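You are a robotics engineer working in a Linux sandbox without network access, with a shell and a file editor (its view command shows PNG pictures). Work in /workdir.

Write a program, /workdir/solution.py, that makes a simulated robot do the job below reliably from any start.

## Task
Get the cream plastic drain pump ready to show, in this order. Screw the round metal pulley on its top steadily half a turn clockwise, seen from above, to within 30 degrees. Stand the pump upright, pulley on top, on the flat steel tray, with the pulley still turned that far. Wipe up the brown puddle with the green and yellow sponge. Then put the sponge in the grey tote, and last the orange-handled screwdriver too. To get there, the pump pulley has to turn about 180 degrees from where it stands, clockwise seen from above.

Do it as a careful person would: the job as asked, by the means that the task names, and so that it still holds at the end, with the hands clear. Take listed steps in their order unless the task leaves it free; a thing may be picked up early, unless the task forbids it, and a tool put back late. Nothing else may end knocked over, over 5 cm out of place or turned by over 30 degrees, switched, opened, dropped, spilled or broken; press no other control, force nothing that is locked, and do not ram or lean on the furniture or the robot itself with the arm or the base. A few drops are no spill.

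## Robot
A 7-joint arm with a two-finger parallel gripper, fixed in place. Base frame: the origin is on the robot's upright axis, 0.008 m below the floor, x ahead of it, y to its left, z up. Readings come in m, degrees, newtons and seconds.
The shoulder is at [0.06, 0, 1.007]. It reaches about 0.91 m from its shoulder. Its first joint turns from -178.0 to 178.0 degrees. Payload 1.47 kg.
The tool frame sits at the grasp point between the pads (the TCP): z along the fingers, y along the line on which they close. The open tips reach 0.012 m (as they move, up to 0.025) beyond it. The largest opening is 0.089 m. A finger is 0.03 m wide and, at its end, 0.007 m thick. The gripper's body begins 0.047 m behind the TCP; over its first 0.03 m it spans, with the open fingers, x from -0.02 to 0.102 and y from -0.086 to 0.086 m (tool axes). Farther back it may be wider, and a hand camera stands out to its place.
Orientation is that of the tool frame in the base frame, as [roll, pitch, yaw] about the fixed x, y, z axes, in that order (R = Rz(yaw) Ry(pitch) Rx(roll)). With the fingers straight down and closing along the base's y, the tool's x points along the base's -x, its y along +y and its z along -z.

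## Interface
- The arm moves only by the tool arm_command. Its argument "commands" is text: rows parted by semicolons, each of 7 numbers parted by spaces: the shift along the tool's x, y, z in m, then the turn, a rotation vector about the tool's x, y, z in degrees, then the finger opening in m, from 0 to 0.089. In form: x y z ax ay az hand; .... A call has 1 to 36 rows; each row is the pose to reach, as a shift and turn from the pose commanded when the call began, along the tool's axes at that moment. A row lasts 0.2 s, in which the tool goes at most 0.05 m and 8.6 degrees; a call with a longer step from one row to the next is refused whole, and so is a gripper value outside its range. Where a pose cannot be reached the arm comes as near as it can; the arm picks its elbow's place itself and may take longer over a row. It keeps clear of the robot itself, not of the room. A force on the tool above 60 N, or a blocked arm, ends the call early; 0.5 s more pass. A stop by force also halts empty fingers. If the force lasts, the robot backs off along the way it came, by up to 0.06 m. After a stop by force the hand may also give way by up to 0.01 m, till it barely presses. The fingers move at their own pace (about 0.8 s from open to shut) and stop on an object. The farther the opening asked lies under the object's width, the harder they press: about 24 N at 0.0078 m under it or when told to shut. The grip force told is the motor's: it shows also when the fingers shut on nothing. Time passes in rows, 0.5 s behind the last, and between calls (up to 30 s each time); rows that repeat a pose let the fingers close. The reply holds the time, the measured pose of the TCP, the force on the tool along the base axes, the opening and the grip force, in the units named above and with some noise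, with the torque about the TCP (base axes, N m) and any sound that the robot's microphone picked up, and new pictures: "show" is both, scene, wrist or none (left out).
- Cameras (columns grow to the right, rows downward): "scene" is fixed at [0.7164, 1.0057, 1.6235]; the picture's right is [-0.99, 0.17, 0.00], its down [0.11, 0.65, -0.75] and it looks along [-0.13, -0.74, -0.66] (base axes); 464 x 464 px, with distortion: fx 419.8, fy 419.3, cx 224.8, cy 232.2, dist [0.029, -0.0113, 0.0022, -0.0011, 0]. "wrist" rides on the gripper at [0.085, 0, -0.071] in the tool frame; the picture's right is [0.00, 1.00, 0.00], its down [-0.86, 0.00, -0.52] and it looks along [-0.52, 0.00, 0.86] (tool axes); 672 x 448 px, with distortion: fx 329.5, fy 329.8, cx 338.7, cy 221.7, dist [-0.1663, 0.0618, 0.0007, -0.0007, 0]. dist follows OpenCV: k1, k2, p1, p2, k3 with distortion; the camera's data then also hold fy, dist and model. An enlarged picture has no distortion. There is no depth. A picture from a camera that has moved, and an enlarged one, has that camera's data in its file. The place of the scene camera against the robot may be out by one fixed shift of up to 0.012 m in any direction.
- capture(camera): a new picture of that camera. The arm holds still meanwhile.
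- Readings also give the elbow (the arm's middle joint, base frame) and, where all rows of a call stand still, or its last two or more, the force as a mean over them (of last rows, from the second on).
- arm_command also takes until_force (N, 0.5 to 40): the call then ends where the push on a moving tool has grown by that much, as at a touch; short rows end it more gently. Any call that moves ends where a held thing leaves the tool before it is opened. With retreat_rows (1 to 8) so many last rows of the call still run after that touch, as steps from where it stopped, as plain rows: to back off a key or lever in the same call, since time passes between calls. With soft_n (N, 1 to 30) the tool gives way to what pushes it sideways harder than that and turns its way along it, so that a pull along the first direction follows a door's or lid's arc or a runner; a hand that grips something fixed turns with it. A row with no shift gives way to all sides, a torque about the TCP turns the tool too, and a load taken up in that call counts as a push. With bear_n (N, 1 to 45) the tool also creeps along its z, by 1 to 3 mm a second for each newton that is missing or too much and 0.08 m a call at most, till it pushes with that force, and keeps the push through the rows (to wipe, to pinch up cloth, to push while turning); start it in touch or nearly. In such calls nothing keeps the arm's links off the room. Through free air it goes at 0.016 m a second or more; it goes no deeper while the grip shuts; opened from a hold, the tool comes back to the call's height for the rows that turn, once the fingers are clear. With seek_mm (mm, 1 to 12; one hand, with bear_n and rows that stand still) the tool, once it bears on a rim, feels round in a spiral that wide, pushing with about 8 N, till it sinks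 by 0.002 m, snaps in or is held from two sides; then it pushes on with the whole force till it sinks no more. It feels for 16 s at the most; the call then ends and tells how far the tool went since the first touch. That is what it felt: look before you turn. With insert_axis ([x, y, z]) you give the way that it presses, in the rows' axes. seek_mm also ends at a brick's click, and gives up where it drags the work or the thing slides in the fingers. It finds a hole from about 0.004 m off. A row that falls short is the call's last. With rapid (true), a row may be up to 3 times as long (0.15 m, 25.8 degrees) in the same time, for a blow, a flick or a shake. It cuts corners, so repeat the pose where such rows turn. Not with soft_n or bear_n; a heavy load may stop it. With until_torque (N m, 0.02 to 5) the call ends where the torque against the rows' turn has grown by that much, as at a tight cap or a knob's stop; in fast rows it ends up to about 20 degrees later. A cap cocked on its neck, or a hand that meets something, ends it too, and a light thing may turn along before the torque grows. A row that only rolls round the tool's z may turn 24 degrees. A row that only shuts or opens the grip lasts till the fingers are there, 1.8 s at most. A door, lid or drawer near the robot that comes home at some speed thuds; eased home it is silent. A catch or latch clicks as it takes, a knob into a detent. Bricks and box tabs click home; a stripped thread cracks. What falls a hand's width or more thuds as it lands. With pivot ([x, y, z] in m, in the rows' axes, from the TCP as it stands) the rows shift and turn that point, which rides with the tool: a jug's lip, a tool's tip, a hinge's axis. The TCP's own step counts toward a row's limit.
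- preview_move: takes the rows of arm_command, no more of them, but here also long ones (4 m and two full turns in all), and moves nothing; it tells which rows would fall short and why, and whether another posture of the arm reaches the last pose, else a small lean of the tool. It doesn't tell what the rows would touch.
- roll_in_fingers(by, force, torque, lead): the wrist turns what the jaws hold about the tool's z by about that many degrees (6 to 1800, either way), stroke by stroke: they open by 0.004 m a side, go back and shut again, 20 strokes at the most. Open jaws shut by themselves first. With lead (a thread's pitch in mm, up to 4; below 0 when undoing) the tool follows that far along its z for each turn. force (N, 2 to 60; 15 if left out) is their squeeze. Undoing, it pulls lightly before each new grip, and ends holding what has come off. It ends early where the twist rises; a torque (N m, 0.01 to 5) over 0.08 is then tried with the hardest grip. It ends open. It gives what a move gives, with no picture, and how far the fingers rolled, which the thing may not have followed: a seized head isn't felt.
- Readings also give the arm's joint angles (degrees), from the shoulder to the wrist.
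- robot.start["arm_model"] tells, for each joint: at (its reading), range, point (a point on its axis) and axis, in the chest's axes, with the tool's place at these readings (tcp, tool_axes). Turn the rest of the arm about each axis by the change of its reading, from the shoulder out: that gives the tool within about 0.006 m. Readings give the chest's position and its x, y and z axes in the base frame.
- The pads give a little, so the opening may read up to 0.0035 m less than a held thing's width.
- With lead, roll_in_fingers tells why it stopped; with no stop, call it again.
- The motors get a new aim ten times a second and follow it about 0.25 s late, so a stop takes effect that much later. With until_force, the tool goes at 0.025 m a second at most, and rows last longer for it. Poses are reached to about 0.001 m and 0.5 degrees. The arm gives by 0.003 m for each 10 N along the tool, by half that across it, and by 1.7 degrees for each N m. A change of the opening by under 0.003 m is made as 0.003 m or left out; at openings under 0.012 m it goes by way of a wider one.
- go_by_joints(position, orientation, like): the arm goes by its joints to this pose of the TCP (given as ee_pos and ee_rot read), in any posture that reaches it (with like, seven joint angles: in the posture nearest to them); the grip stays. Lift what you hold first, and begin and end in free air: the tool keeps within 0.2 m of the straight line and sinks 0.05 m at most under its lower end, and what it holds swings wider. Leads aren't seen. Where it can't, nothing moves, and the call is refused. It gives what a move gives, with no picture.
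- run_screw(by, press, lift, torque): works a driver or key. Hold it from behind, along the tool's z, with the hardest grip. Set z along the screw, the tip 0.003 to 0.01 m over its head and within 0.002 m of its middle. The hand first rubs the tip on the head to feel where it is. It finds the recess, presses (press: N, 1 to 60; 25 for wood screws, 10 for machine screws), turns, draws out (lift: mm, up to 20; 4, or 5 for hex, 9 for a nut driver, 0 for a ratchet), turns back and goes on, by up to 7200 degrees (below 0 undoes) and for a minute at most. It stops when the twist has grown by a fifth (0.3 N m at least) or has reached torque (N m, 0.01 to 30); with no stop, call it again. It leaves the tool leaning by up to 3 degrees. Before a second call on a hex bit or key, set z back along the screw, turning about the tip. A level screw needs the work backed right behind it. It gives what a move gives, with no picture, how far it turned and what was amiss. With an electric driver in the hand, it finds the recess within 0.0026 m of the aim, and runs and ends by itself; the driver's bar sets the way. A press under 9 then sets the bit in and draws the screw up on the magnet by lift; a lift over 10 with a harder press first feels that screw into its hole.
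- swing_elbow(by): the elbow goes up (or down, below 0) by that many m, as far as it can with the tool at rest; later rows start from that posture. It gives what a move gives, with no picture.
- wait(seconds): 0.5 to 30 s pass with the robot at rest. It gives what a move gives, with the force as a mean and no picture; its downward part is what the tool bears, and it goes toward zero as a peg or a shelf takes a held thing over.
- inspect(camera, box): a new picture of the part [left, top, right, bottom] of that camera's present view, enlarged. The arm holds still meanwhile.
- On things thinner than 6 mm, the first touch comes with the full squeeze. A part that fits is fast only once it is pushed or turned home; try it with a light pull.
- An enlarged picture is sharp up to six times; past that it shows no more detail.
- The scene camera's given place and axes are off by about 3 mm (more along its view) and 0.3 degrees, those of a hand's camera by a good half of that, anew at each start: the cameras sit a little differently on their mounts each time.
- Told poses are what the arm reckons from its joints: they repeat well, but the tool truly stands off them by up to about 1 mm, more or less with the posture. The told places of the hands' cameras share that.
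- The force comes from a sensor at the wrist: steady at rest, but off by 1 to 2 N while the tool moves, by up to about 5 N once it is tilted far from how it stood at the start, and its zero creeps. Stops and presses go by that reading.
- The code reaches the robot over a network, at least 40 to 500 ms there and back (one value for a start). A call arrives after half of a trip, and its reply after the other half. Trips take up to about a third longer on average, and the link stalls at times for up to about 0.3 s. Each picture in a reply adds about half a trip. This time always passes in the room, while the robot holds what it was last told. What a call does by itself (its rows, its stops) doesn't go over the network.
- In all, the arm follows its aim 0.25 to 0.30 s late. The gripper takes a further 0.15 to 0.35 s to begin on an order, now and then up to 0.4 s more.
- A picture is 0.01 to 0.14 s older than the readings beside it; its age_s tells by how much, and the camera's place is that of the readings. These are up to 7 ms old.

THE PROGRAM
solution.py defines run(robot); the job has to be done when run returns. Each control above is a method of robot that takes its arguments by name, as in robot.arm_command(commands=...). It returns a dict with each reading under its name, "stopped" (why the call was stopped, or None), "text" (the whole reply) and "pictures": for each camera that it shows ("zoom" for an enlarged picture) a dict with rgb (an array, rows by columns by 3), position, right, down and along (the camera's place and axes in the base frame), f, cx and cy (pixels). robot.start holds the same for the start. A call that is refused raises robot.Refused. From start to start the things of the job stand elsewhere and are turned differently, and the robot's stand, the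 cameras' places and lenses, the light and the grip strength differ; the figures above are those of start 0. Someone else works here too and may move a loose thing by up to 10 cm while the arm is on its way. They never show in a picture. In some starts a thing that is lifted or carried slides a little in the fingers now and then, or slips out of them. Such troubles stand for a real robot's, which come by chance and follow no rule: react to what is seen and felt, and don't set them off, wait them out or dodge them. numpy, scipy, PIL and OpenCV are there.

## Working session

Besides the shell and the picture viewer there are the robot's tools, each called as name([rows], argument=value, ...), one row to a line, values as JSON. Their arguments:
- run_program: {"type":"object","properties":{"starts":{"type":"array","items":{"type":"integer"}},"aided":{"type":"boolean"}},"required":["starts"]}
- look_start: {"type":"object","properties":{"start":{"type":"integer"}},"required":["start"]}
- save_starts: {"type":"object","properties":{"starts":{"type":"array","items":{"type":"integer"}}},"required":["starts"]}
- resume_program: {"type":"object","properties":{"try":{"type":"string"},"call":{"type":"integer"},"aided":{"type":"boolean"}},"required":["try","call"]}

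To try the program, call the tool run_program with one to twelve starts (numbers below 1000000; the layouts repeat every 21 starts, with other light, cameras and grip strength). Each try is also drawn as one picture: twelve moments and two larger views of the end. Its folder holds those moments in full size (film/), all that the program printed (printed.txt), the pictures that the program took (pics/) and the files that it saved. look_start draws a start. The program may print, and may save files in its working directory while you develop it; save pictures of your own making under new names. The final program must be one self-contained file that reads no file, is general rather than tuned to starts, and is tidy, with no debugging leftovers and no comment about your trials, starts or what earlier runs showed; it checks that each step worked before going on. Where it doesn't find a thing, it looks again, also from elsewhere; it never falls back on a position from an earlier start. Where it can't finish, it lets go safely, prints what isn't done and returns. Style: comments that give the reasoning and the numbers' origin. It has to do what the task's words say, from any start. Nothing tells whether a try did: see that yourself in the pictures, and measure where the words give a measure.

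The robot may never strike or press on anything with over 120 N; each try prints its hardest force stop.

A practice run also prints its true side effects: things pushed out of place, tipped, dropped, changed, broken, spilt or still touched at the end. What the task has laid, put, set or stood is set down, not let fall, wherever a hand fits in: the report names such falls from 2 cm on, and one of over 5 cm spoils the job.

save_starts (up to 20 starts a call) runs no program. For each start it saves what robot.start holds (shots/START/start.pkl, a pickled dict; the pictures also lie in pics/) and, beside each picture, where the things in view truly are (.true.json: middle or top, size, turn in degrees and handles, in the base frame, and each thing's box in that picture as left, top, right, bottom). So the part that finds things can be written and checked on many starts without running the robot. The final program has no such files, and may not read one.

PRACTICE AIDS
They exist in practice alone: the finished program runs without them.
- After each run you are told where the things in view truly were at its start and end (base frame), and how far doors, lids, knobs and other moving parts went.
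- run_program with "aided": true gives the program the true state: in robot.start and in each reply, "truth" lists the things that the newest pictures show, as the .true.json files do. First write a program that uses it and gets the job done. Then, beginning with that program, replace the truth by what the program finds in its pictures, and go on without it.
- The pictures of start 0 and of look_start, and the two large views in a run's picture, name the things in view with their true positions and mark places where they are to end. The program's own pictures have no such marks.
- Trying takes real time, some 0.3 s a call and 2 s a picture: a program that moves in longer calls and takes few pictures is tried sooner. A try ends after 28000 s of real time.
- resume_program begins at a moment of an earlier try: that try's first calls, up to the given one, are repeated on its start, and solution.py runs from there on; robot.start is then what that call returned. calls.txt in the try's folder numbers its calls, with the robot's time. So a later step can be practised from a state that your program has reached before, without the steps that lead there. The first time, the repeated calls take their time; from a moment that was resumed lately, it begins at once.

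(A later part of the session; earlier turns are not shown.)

```bash
cd /workdir && cat dev/build.sh && cat dev/p1_arm.py dev/p2_cam.py
```

```text
#!/bin/bash
cd /workdir
if [ "$1" = final ]; then cat dev/p[0-9]*.py | grep -v '#DBG' > solution.py; else cat dev/p[0-9]*.py dev/dbg.py > solution.py; fi
python3 -m py_compile solution.py && wc -l solution.py; rm -rf __pycache__
from dataclasses import dataclass, replace
from functools import lru_cache
from itertools import product

import cv2
import numpy as np
from scipy import ndimage, optimize
from scipy.spatial.transform import Rotation

# ---------------------------------------------------------------- the robot
SHOULDER = np.array([0.06, 0.0, 1.007])
UP = np.array([0.0, 0.0, 1.0])
OPEN = 0.089
WRIST_BACK = 0.2468
WRIST_ASIDE = 0.076
FULL_STRETCH = 0.6488
EASY_STRETCH = FULL_STRETCH - 0.009
FINGERS_DOWN = np.diag([1.0, -1.0, -1.0])


def spin(degrees):
    return Rotation.from_euler("z", degrees, degrees=True).as_matrix()


def heading(degrees):
    return np.array([np.cos(np.radians(degrees)), np.sin(np.radians(degrees))])


def turned(points, degrees):
    return np.asarray(points) @ spin(degrees)[:2, :2].T


def angle_of(vector):
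    return float(np.degrees(np.arctan2(vector[1], vector[0])))


def wrap(degrees, period=360.0):
    return (degrees + period / 2) % period - period / 2


def bearing(point):
    return angle_of(point[:2] - SHOULDER[:2])


def radius(point):
    return float(np.linalg.norm(point[:2] - SHOULDER[:2]))


def at(xy, z):
    return np.array([xy[0], xy[1], z])


def polar(degrees, distance, z):
    return at(SHOULDER[:2] + distance * heading(degrees), z)


def hand(yaw, lean=0.0, bank=0.0):
    return Rotation.from_euler("ZXY", [yaw, bank, -lean], degrees=True).as_matrix() @ FINGERS_DOWN


def stretch(position, axes):
    arm = position - WRIST_BACK * axes[:, 2] - SHOULDER
    along = arm @ axes[:, 2]
    across = np.sqrt(np.sum(arm * arm, axis=-1) - along ** 2)
    return np.hypot(along, across - WRIST_ASIDE)


def drawn_in(position, axes, limit=EASY_STRETCH):
    for _ in range(200):
        if stretch(position, axes) <= limit:
            break
        position = polar(bearing(position), radius(position) - 0.002, position[2])
    return position


def to_arc(position, axes):
    turn = bearing(position)
    local = spin(-turn) @ axes
    swing = Rotation.align_vectors([local[:, 2]], [-UP])[0]
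    roll = angle_of(swing.inv().apply(local[:, 0]))
    return np.array([turn, radius(position), position[2], *swing.as_rotvec()[:2], roll])


def from_arc(arc):
    swing = Rotation.from_rotvec([arc[3], arc[4], 0.0]).as_matrix()
    return polar(*arc[:3]), spin(arc[0]) @ swing @ spin(arc[5]) @ FINGERS_DOWN


def turn_between(a, b):
    return float(np.degrees(Rotation.from_matrix(a.T @ b).magnitude()))


class Arm:
    def __init__(self, robot):
        self.robot = robot
        self.read(robot.start)
        self.position, self.axes = self.measured
        self.opening = OPEN

    def read(self, reply):
        self.reply = reply
        self.measured = (np.array(reply["ee_pos"]),
                         Rotation.from_euler("xyz", reply["ee_rot"], degrees=True).as_matrix())
        self.width = reply["width"]
        self.force = np.array(reply["contact_force"])

    def follow(self, poses, **options):
        for first in range(0, len(poses), 36):
            part = poses[first:first + 36]
            rows = [[*self.axes.T @ (position - self.position),
                     *Rotation.from_matrix(self.axes.T @ axes).as_rotvec(degrees=True), self.opening]
                    for position, axes in part]
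            text = "; ".join(" ".join(f"{value:.5f}" for value in row) for row in rows)
            self.read(self.robot.arm_command(commands=text, **options))
            stopped = self.reply["stopped"]
            if stopped:
                self.settle_on([(self.position, self.axes)] + part)
            else:
                self.position, self.axes = part[-1]
            r = self.reply  #DBG
            print('   t=%.1f' % r['clock'], np.round(self.measured[0], 4), 'err', np.round(1000 * (self.measured[0] - self.position), 1), round(turn_between(self.axes, self.measured[1]), 1), 'F', r['contact_force'], 'T', r['wrist_torque'], 'w', r['width'], r['finger_force'], np.round(r['joint angles']).astype(int).tolist(), (stopped or '')[:75], [(k, r[k]) for k in r if k not in self.robot.start and 'allow' not in k and 'stopped' not in k] or '')  #DBG
            if stopped:
                return stopped
        return None

    def settle_on(self, poses):
        position, axes = self.measured
        best = None
        for (p0, a0), (p1, a1) in zip(poses, poses[1:]):
            turn = Rotation.from_matrix(a0.T @ a1).as_rotvec()
            for share in np.linspace(0, 1, 41):
                p, a = p0 + share * (p1 - p0), a0 @ Rotation.from_rotvec(share * turn).as_matrix()
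                miss = np.hypot(np.linalg.norm(p - position), 0.002 * turn_between(a, axes))
                if best is None or miss < best[0]:
                    best = miss, p, a
        self.position, self.axes = best[1:] if best[0] < 0.004 else self.measured

    def line(self, position, axes=None, step=0.02, **options):
        axes = self.axes if axes is None else axes
        turn = Rotation.from_matrix(self.axes.T @ axes).as_rotvec()
        count = int(max(np.linalg.norm(position - self.position) / step, turn_between(self.axes, axes) / 7)) + 1
        return self.follow([(self.position + share * (position - self.position),
                             self.axes @ Rotation.from_rotvec(share * turn).as_matrix())
                            for share in np.arange(1, count + 1) / count], **options)

    def arc(self, position, axes, step=0.04, **options):
        begin, end = to_arc(self.position, self.axes), to_arc(position, axes)
        change = end - begin
        length = np.linalg.norm([np.radians(change[0]) * max(begin[1], end[1]), change[1], change[2]])
        turn = abs(change[0]) + np.degrees(np.hypot(change[3], change[4])) + abs(change[5])
        count = int(max(length / step, turn / 8)) + 1
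        poses = [from_arc(begin + change * k / count) for k in range(1, count + 1)]
        return self.follow([(drawn_in(*pose), pose[1]) for pose in poses], **options)

    def fingers(self, opening):
        self.opening = opening
        return self.follow([(self.position, self.axes)])

    def unfold(self, position, axes):
        self.read(self.robot.go_by_joints(
            position=position.tolist(),
            orientation=Rotation.from_matrix(axes).as_euler("xyz", degrees=True).tolist(),
            like=[bearing(position), 0, 0, 100, 0, 60, 0]))
        self.position, self.axes = position, axes
        print('   joints', np.round(1000 * (self.measured[0] - self.position), 1), self.reply['joint angles'], self.reply['stopped'])  #DBG

    def weigh(self):
        self.read(self.robot.wait(seconds=0.5))
        return self.force[2]


# ---------------------------------------------------------------- cameras
FINGER_OUTLINE = np.array([[0, 448], [0, 425], [80, 378], [125, 362], [178, 266], [218, 264], [238, 318],
                           [222, 380], [200, 430], [339, 430], [339, 448]])


def project(picture, points):
    offset = points - picture["position"]
    depth = np.maximum(offset @ picture["along"], 1e-3)
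    x, y = offset @ picture["right"] / depth, offset @ picture["down"] / depth
    k1, k2, p1, p2, k3 = picture.get("dist", np.zeros(5))
    r2 = x * x + y * y
    gain = 1 + r2 * (k1 + r2 * (k2 + r2 * k3))
    x, y = (x * gain + 2 * p1 * x * y + p2 * (r2 + 2 * x * x),
            y * gain + p1 * (r2 + 2 * y * y) + 2 * p2 * x * y)
    return picture["cx"] + picture["f"] * x, picture["cy"] + picture.get("fy", picture["f"]) * y


def prepared(picture):
    rgb = picture["rgb"].astype(np.float32)
    clear = np.ones(rgb.shape[:2], np.uint8)
    cv2.fillPoly(clear, [FINGER_OUTLINE], 0)
    cv2.fillPoly(clear, [[677, 0] + FINGER_OUTLINE * [-1, 1]], 0)
    low, high = rgb.min(axis=2), rgb.max(axis=2)
    pale = (low > 0.6 * high) & (low > np.median(low)) & (high < 250)
    if pale.sum() > 1000:
        cast = np.median(rgb[pale] / rgb[pale].mean(axis=1, keepdims=True), axis=0)
        rgb /= cast
    return dict(picture, rgb=rgb * (200 / max(np.percentile(rgb.mean(axis=2), 85), 1)), clear=clear)


def grid(centre, half, cell):
    steps = np.arange(-round(half / cell), round(half / cell) + 1) * cell
    return np.stack(np.meshgrid(centre[0] + steps, centre[1] + steps), axis=-1)


def from_above(picture, xy, z):
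    maps = [m.astype(np.float32) for m in project(picture, np.dstack([xy, np.full(xy.shape[:2], z)]))]
    pixels = (xy[0, 1, 0] - xy[0, 0, 0]) * picture["f"] / (picture["position"][2] - z)
    smooth = cv2.GaussianBlur(picture["rgb"], (0, 0), max(0.6, 0.35 * pixels))
    rgb = cv2.remap(smooth, *maps, cv2.INTER_LINEAR, borderMode=cv2.BORDER_REPLICATE)
    return rgb, cv2.remap(picture["clear"], *maps, cv2.INTER_NEAREST) > 0


def ramp(value, zero, one):
    return np.clip((value - zero) / (one - zero), 0, 1)


def blurred(layer, cells):
    return cv2.GaussianBlur(layer, (0, 0), cells)


def edges(rgb):
    log = np.log(rgb + 20)
    dx, dy = cv2.Sobel(log, -1, 1, 0, scale=0.25), cv2.Sobel(log, -1, 0, 1, scale=0.25)
    doubled = (dx * dx - dy * dy).mean(axis=2) + 2j * (dx * dy).mean(axis=2)
    return doubled / (np.abs(doubled) + 0.09 ** 2)


def along_normal(values, normal):
    if np.iscomplexobj(values):
        cos, sin = heading(2 * normal).astype(np.float32)
        return values.real * cos + values.imag * sin
    return values


def hues(rgb, low, high):
    hue, saturation, value = cv2.split(cv2.cvtColor(rgb, cv2.COLOR_RGB2HSV))
    inside = ramp((high - low) / 2 - np.abs(wrap(hue - (low + high) / 2)), -3, 3)
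    return inside * ramp(saturation, 0.2, 0.36) * ramp(value * saturation, 8, 16)


def spots(rgb, cell):
    grey = np.log(rgb.mean(axis=2) + 20)
    return ramp(blurred(grey, 0.007 / cell) - grey, 0.0, 0.25)


LAYERS = dict(
    edge=lambda rgb, cell: edges(rgb),
    plain=lambda rgb, cell: 1 - np.abs(edges(rgb)),
    spot=spots,
    bare=lambda rgb, cell: 1 - hues(rgb, 0, 175),
    green=lambda rgb, cell: hues(rgb, 105, 175),
    sponge=lambda rgb, cell: hues(rgb, 105, 175) + hues(rgb, 43, 70),
    blue=lambda rgb, cell: hues(rgb, 195, 235),
    warm=lambda rgb, cell: hues(rgb, 0, 43),
    not_warm=lambda rgb, cell: 1 - hues(rgb, 0, 43),
    brown=lambda rgb, cell: hues(rgb, -5, 46) * ramp(rgb.max(axis=2), 190, 150),
    black=lambda rgb, cell: ramp(rgb.max(axis=2), 170, 120) * (1 - hues(rgb, 0, 175)))


class Map:
    def __init__(self, pictures, centre, half, z, cell):
        self.xy, self.cell = grid(centre, half, cell), cell
        self.views = [from_above(picture, self.xy, z) for picture in pictures]
        self.count = sum(seen.astype(np.float32) for _, seen in self.views)
        self.layers = {}

    def layer(self, name):
        if name not in self.layers:
            total = sum(LAYERS[name](rgb, self.cell) * seen for rgb, seen in self.views)
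            self.layers[name] = total / np.maximum(self.count, 1)
        return self.layers[name]

    def sample(self, name, points, normal=0.0):
        index = (points - self.xy[0, 0]) / self.cell
        values = ndimage.map_coordinates(self.layer(name), [index[..., 1], index[..., 0]], order=1)
        return along_normal(values, normal)

    def mean_over(self, name, points, normal=0.0):
        index = np.round(points / self.cell).astype(int)
        reach = np.abs(index).max()
        kernel = np.zeros((2 * reach + 1,) * 2, np.float32)
        np.add.at(kernel, (index[:, 1] + reach, index[:, 0] + reach), 1 / len(points))
        return cv2.filter2D(along_normal(self.layer(name), normal), -1, kernel, borderType=cv2.BORDER_CONSTANT)

    def best(self, score, centre, within):
        score = np.where(np.linalg.norm(self.xy - centre, axis=2) <= within, score, -1)
        index = np.unravel_index(score.argmax(), score.shape)
        return float(score[index]), self.xy[index]
```

```bash
cd /workdir && cat dev/p3_find.py dev/p4_plan.py
```

```text
# ---------------------------------------------------------------- the things
PULLEY_RADIUS, PULLEY_TOP = 0.029, 0.136
TRAY_HALF, TRAY_RIM, TRAY_FLOOR = np.array([0.14, 0.07]), 0.011, 0.002
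TOTE_HALF, TOTE_RIM, TOTE_FLOOR = np.array([0.2, 0.15]), 0.12, 0.004
TOTE_INSIDE = np.array([0.1825, 0.1325])
SPONGE_HALF, SPONGE_HEIGHT = np.array([0.047, 0.032]), 0.031
HANDLE_RADIUS = 0.016


@dataclass
class Found:
    xy: np.ndarray
    yaw: float
    score: float
    points: np.ndarray = None
    half: np.ndarray = None


def patch(x0, x1, y0, y1, step=0.002):
    xs, ys = (np.linspace(a, b, int(abs(b - a) / step) + 1) for a, b in ((x0, x1), (y0, y1)))
    return np.stack(np.meshgrid(xs, ys), axis=-1).reshape(-1, 2)


def ring(inner, outer):
    points = patch(-outer, outer, -outer, outer, outer / 12.5)
    distance = np.linalg.norm(points, axis=1)
    return points[(distance >= inner) & (distance <= outer)]


def box_pattern(half, insets):
    x, y = half
    ends = [np.vstack([patch(x - d, x - d, 0.015 - y, y - 0.015) for d in insets]) * side for side in (-1, 1)]
    sides = [np.vstack([patch(0.015 - x, x - 0.015, y - d, y - d) for d in insets]) * side for side in (-1, 1)]
    return ([("edge", points, 0) for points in ends] + [("edge", points, 90) for points in sides]
            + [("plain", patch(0.025 - x, x - 0.025, 0.025 - y, y - 0.025, 0.01), 0)])


TRAY_PATTERN = box_pattern(TRAY_HALF, [0.0, 0.002])
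TOTE_PATTERN = box_pattern(TOTE_HALF, [0.0, 0.0125])
PULLEY_PATTERN = ([("edge", PULLEY_RADIUS * heading(a + np.arange(-20, 21, 5)).T, a) for a in range(0, 360, 45)]
                  + [("blue", ring(0.009, 0.024), 0), ("spot", ring(0, 0.004), 0)])
DRIVER_PATTERN = [("warm", patch(-0.051, -0.041, -0.011, 0.011), 0),
                  ("black", patch(-0.036, 0.021, -0.012, 0.012), 0),
                  ("warm", patch(0.026, 0.048, -0.011, 0.011), 0),
                  ("not_warm", np.vstack([patch(-0.056, 0.052, y, y) for y in (-0.021, 0.021)]
                                         + [patch(x, x, -0.02, 0.02) for x in (-0.06, 0.055)]), 0),
                  ("edge", patch(-0.04, 0.015, -0.016, -0.016), 90),
                  ("edge", patch(-0.04, 0.015, 0.016, 0.016), 90),
                  ("edge", patch(0.056, 0.13, -0.0035, 0.0035, 0.006), 90)]


def match(pictures, pattern, yaws, z, near, within, least):
    size = max(np.linalg.norm(points, axis=1).max() for _, points, _ in pattern)
    coarse = Map(pictures, near, within + size, z, 0.004)
    candidates = []
    for yaw in yaws:
        parts = np.array([coarse.mean_over(name, turned(points, yaw), normal + yaw)
                          for name, points, normal in pattern])
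        candidates.append((*coarse.best(parts.mean(axis=0) + parts.min(axis=0), near, within), yaw))
    _, xy, yaw = max(candidates, key=lambda candidate: candidate[0])

    def parts_at(chart, pose):
        turn = pose[2] if len(yaws) > 1 else 0.0
        return np.array([chart.sample(name, turned(points, turn) + pose[:2] / 1000, normal + turn).mean()
                         for name, points, normal in pattern])

    pose = np.array([*1000 * xy, yaw])
    for chart in (coarse, Map(pictures, xy, size + 0.02, z, 0.002)):
        simplex = pose + np.vstack([np.zeros(3), np.diag([2.0, 2.0, 1.0])])
        pose = optimize.minimize(lambda p: -parts_at(chart, p).mean(), pose, method="Nelder-Mead",
                                 options=dict(initial_simplex=simplex, xatol=0.05, fatol=1e-4)).x
    parts = parts_at(coarse, pose)
    score = float(parts.mean() + parts.min()) / 2
    return Found(pose[:2] / 1000, float(pose[2]), score) if score >= least * LEAST else None


def blob(pictures, name, z, near, within, least):
    coarse = Map(pictures, near, within + 0.09, z, 0.004)
    contrast = coarse.mean_over(name, ring(0, 0.028)) * ramp(coarse.mean_over("bare", ring(0.065, 0.09)), 0.1, 0.7)
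    score, xy = coarse.best(contrast, near, within)
    if score < least * LEAST:
        return None
    fine = Map(pictures, xy, 0.12, z, 0.001)
    mask = ndimage.binary_opening(fine.layer(name) > 0.5, iterations=2)
    green = ndimage.binary_opening(fine.layer("green") > 0.5, iterations=2) & mask
    labels, count = ndimage.label(green if green.sum() > 0.5 * mask.sum() else mask)
    if not count:
        return None
    core = np.linalg.norm(fine.xy - xy, axis=2) < 0.03
    points = fine.xy[labels == 1 + np.bincount(labels[core], minlength=count + 1)[1:].argmax()]
    centre, size, yaw = cv2.minAreaRect((1000 * points).astype(np.float32))
    return Found(np.array(centre) / 1000, yaw + 90 * (size[1] > size[0]), score, points,
                 np.array([max(size), min(size)]) / 2000)


LEAST = 1


def find_pulley(pictures, table, near, within):
    return match(pictures, PULLEY_PATTERN, [0], table + PULLEY_TOP, near, within, 0.3)


def find_tray(pictures, table, near, within):
    return match(pictures, TRAY_PATTERN, range(0, 180, 3), table + TRAY_RIM - 0.002, near, within, 0.4)


def find_tote(pictures, table, near, within):
    return match(pictures, TOTE_PATTERN, range(0, 180, 2), table + TOTE_RIM, near, within, 0.33)


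def find_driver(pictures, table, near, within):
    return match(pictures, DRIVER_PATTERN, range(0, 360, 5), table + HANDLE_RADIUS, near, within, 0.5)


def find_sponge(pictures, table, near, within):
    return blob(pictures, "sponge", table + SPONGE_HEIGHT - 0.002, near, within, 0.45)


def find_puddle(pictures, table, near, within):
    return blob(pictures, "brown", table, near, within, 0.45)


FINDERS = dict(pulley=find_pulley, tray=find_tray, tote=find_tote, screwdriver=find_driver,
               sponge=find_sponge, puddle=find_puddle)


def table_height(pictures):
    def agreement(z, cell):
        total = 0.0
        for pair in zip(pictures, pictures[1:]):
            middle = (pair[0]["position"] + pair[1]["position"]) / 2
            xy = grid(polar(bearing(middle), 0.75, z), 0.25, cell)
            product = 1.0
            for picture in pair:
                rgb, seen = from_above(picture, xy, z)
                grey = np.log(rgb.mean(axis=2) + 20)
                detail = blurred(grey, 0.8) - blurred(grey, 3)
                product = product * seen * detail / np.sqrt(blurred(detail ** 2, 4) + 1e-4)
            total += product.mean()
        return total

    rough = max(np.arange(0.66, 0.86, 0.008), key=lambda z: agreement(z, 0.005))
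    return max(rough + np.arange(-0.007, 0.0075, 0.001), key=lambda z: agreement(z, 0.003))


def bolt_marks(picture, pulley, table):
    chart = Map([picture], pulley, 0.08, table + 0.08, 0.001)
    rgb, seen = chart.views[0]
    blueness = np.log((rgb[..., 2] + 10) / (rgb[..., 0] + 10))
    around = cv2.morphologyEx(blueness, cv2.MORPH_OPEN, cv2.getStructuringElement(cv2.MORPH_ELLIPSE, (15, 15)))
    chart.layers["bolt"] = blurred(ramp(blueness - around, 0.15, 0.35), 1.5) * seen
    radii = np.arange(0.039, 0.058, 0.001)
    return chart.sample("bolt", pulley + radii[:, None, None] * heading(np.arange(360)).T)


def body_turn(before, after):
    turns = np.arange(-180, 180)
    overlap = np.array([(np.roll(before, turn, axis=1) * after).sum() for turn in turns])
    overlap /= np.linalg.norm(before) * np.linalg.norm(after) + 1e-6
    print('   bolts', turns[overlap.argmax()], overlap.max())  #DBG
    return float(turns[overlap.argmax()]) if overlap.max() > 0.45 else None


def stain_left(picture, puddle, table):
    chart = Map([picture], puddle.xy, 0.11, table, 0.001)
    rgb, seen = chart.views[0]
    index = np.clip(np.round((puddle.points - chart.xy[0, 0]) / chart.cell).astype(int), 0, len(rgb) - 1)
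    dry = np.ones(seen.shape, bool)
    dry[index[:, 1], index[:, 0]] = False
    near = ndimage.distance_transform_edt(dry) * chart.cell < 0.02
    saturation = 1 - rgb.min(axis=2) / (rgb.max(axis=2) + 1e-3)
    wet = near & (chart.layer("brown") > 0.5) & (saturation > 0.4)
    return chart.xy[ndimage.binary_opening(wet)]


# ---------------------------------------------------------------- grips and room
PAD_WIDTH, PAD_THICK = 0.03, 0.007


def tip_reach(opening):
    return np.sqrt(0.055 ** 2 - ((opening - 0.018) / 2) ** 2) - 0.03


def wire(*corners):
    corners = np.array(corners, float)
    return np.vstack([np.linspace(a, b, int(np.linalg.norm(b - a) / 0.015) + 2) for a, b in zip(corners, corners[1:])])


def hand_points(opening):
    tip, pad = tip_reach(opening), opening / 2 + PAD_THICK
    knuckle = np.interp(opening, [0, 0.03, 0.05, OPEN], [0.054, 0.066, 0.074, 0.086])
    side = [wire((x, pad, tip), (x, pad, tip - 0.04)) for x in (-PAD_WIDTH / 2, PAD_WIDTH / 2)]
    side.append(wire((0, pad + 0.007, tip - 0.008), (0, pad + 0.007, tip - 0.045), (0, knuckle, tip - 0.075)))
    side += [wire((0.025 * x, 0.052, -0.047), (0.035 * x, 0.048, -0.15), (0.03 * x, 0.035, -0.26)) for x in (-1, 1)]
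    side.append(wire((-0.056, 0.02, -0.083), (-0.056, 0.02, -0.12), (-0.04, 0, -0.15), (-0.04, 0, -0.26)))
    side.append(wire((0.077, 0.014, -0.08), (0.097, 0.014, -0.067), (0.109, 0.014, -0.085)))
    side = np.vstack(side)
    return np.vstack([side, side * [1, -1, 1]])


@dataclass
class Block:
    xy: np.ndarray
    yaw: float
    half: np.ndarray
    top: float
    rounding: float = 0.0
    hollow: bool = False

    def gap(self, points):
        over = np.abs(turned(points[..., :2] - self.xy, -self.yaw)) - self.half
        flat = np.linalg.norm(np.maximum(over, 0), axis=-1) + np.minimum(over.max(axis=-1), 0) - self.rounding
        flat, above = -flat if self.hollow else flat, points[..., 2] - self.top
        return np.hypot(np.maximum(flat, 0), np.maximum(above, 0)) + np.minimum(np.maximum(flat, above), 0)


def clearance(points, blocks):
    return np.min([block.gap(points).min(axis=-1) for block in blocks], axis=0)


def inside(xy, box, half):
    return bool(np.all(np.abs(turned(xy - box.xy, -box.yaw)) <= half))


@dataclass
class Grip:
    lean: float
    depth: float
    width: float
    height: float
    opening: float
    bank: float = 0.0
    load: np.ndarray = None

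    def pose(self, xy, floor, yaw):
        cos, sin = heading(max(self.lean, 0.1))
        depth = max(self.depth, 0.002)
        front = min(depth * cos / sin, (PAD_WIDTH - depth * sin) / cos)
        ahead = (front - depth * sin / cos) / 2
        seat = (np.array([-PAD_WIDTH / 2, 0, tip_reach(self.width)])
                + ahead * np.array([cos, 0, sin]) + self.depth * np.array([sin, 0, -cos]))
        axes = hand(yaw, self.lean, self.bank)
        return at(xy, floor + self.height) - axes @ seat, axes

    def hand_cloud(self, xy, floor, yaw):
        position, axes = self.pose(xy, floor, yaw)
        return position + hand_points(self.opening) @ axes.T

    def cloud(self, xy, floor, yaw):
        return np.vstack([self.hand_cloud(xy, floor, yaw), at(xy, floor) + self.load @ spin(yaw).T])

    def lowest(self):
        position, axes = self.pose(ORIGIN, 0.0, 0.0)
        return min(position[2] + (hand_points(opening) @ axes[2]).min() for opening in (self.opening, self.width))


ORIGIN = np.zeros(2)


def outline(back, front, half_width):
    return wire((back, -half_width, 0), (front, -half_width, 0), (front, half_width, 0),
                (back, half_width, 0), (back, -half_width, 0))


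@dataclass
class Place:
    grip: Grip
    xy: np.ndarray
    floor: float
    yaw: float
    gap: float = 0.0

    def pose(self):
        return self.grip.pose(self.xy, self.floor, self.yaw)

    def cloud(self):
        return self.grip.cloud(self.xy, self.floor, self.yaw)


HARD_STRETCH = FULL_STRETCH - 0.005
AMPLE = 0.03


def tote_places(grip, tote, table, others=()):
    blocks = [Block(tote.xy, tote.yaw, TOTE_INSIDE, table + TOTE_RIM, hollow=True), *others]
    spots = tote.xy + turned(patch(-0.15, 0.15, -0.1, 0.1, 0.0075), tote.yaw)
    shifts = np.column_stack([spots, np.zeros(len(spots))])
    grip, floor = replace(grip, bank=0.0), table + TOTE_FLOOR
    places = []
    for yaw in bearing(tote.xy) + np.arange(-70, 71, 10):
        position, axes = grip.pose(ORIGIN, floor, yaw)
        near = shifts[stretch(position + shifts, axes) <= HARD_STRETCH]
        if len(near):
            gaps = clearance(grip.cloud(ORIGIN, floor, yaw) + near[:, None], blocks)
            places += [Place(grip, shift[:2], floor, yaw, gap) for shift, gap in zip(near, gaps) if gap > 0.002]
    return places


def sponge_grip(lean, bank=0.0, width=2 * SPONGE_HALF[1], height=SPONGE_HEIGHT):
    return Grip(lean, 0.011, 0.7 * width, height - 0.011, width + 0.018, bank, outline(-SPONGE_HALF[0], *SPONGE_HALF))


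def sponge_pick(sponge, floor, blocks):
    on_edge = sponge.half[1] < 0.024
    width, height = (SPONGE_HEIGHT, 2 * SPONGE_HALF[1]) if on_edge else (2 * SPONGE_HALF[1], SPONGE_HEIGHT)
    options = []
    for yaw, lean, bank in product((sponge.yaw, sponge.yaw + 180), range(0, 51, 5), (0, -6, 6, -12, 12)):
        pick = Place(sponge_grip(lean, bank, width, height), sponge.xy, floor, yaw)
        aside = abs(wrap(yaw - bearing(sponge.xy)))
        if aside <= 135 and stretch(*pick.pose()) <= HARD_STRETCH:
            gap = clearance(pick.grip.hand_cloud(pick.xy, floor, yaw), blocks)
            cost = abs(lean - 32) + 5 * abs(bank) + aside / 30 + 4000 * max(0.0, 0.006 - gap)
            options.append((cost, pick))
    return cheapest(options)


def cheapest(options):
    return min(options, key=lambda option: option[0])[1] if options else None


HANDLE_HOLDS = [(0.0, 0.032), (-0.02, 0.032)]
OTHER_HOLDS = [(-0.035, 0.032), (0.037, 0.025), (0.075, 0.007)]


@lru_cache(maxsize=None)
def driver_grip(along, thickness, sense, lean, bank):
    load = np.vstack([outline(-0.055, 0.05, HANDLE_RADIUS), wire((0.05, 0, 0.012), (0.15, 0, 0.012))])
    opening = thickness + np.interp(abs(bank), [0, 20], [0.026, 0.015])
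    grip = Grip(lean, 0.0, thickness, HANDLE_RADIUS, opening, bank, (load - [along, 0, 0]) * [sense, 1, 1])
    return replace(grip, depth=(grip.lowest() - 0.0015) / np.cos(np.radians(bank)))


def driver_picks(driver, floor, blocks, holds, banks, least_depth, limit=HARD_STRETCH):
    for (along, thickness), sense, lean, bank in product(holds, (1, -1), range(0, 56, 5), banks):
        grip = driver_grip(along, thickness, sense, lean, bank)
        pick = Place(grip, driver.xy + along * heading(driver.yaw), floor, driver.yaw + 90 * (1 - sense))
        if (grip.depth >= least_depth and abs(wrap(pick.yaw - bearing(pick.xy))) <= 135
                and stretch(*pick.pose()) <= limit):
            pick.gap = clearance(grip.hand_cloud(pick.xy, floor, pick.yaw), blocks)
            if pick.gap > 0.003:
                yield pick, along, sense


def wipe_lanes(points, grip, table, blocks):
    centre = points.mean(axis=0)
    cover = SPONGE_HALF - 0.007
    options = []
    for aside in range(-90, 91, 15):
        yaw = bearing(centre) + aside
        local = turned(points - centre, -yaw)
        low, high = local.min(axis=0), local.max(axis=0)
        spread = max(0.0, (high[0] - low[0]) / 2 - cover[0] + 0.006)
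        count = 1 if spread == 0 else int(2 * spread / cover[0]) + 2
        position, axes = grip.pose(ORIGIN, table, yaw)
        cloud = replace(grip, opening=grip.width + 0.004).cloud(ORIGIN, table, yaw)
        swing = max(0.025, (high[1] - low[1]) / 2 - 0.005)
        ys = (low[1] + high[1]) / 2 + np.linspace(-swing, swing, 21)
        lanes, covered = [], np.zeros(len(local), bool)
        for x in (low[0] + high[0]) / 2 + np.linspace(-spread, spread, count):
            shifts = np.array([at(centre + turned([x, y], yaw), 0.0) for y in ys])
            free = ((clearance(cloud + shifts[:, None], blocks) > 0.007)
                    & (stretch(position + shifts, axes) <= HARD_STRETCH))
            labels, runs = ndimage.label(free)
            if runs:
                run = np.flatnonzero(labels == 1 + np.bincount(labels)[1:].argmax())
                lanes.append(shifts[run[[0, -1]], :2])
                covered |= ((np.abs(local[:, 0] - x) <= cover[0]) & (local[:, 1] >= ys[run[0]] - cover[1])
                            & (local[:, 1] <= ys[run[-1]] + cover[1]))
        if lanes:
            length = np.mean([np.linalg.norm(lane[1] - lane[0]) for lane in lanes]) / (2 * swing)
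            options.append((abs(aside) / 900 - covered.mean() - 0.1 * length, (yaw, lanes)))
    return cheapest(options)
```

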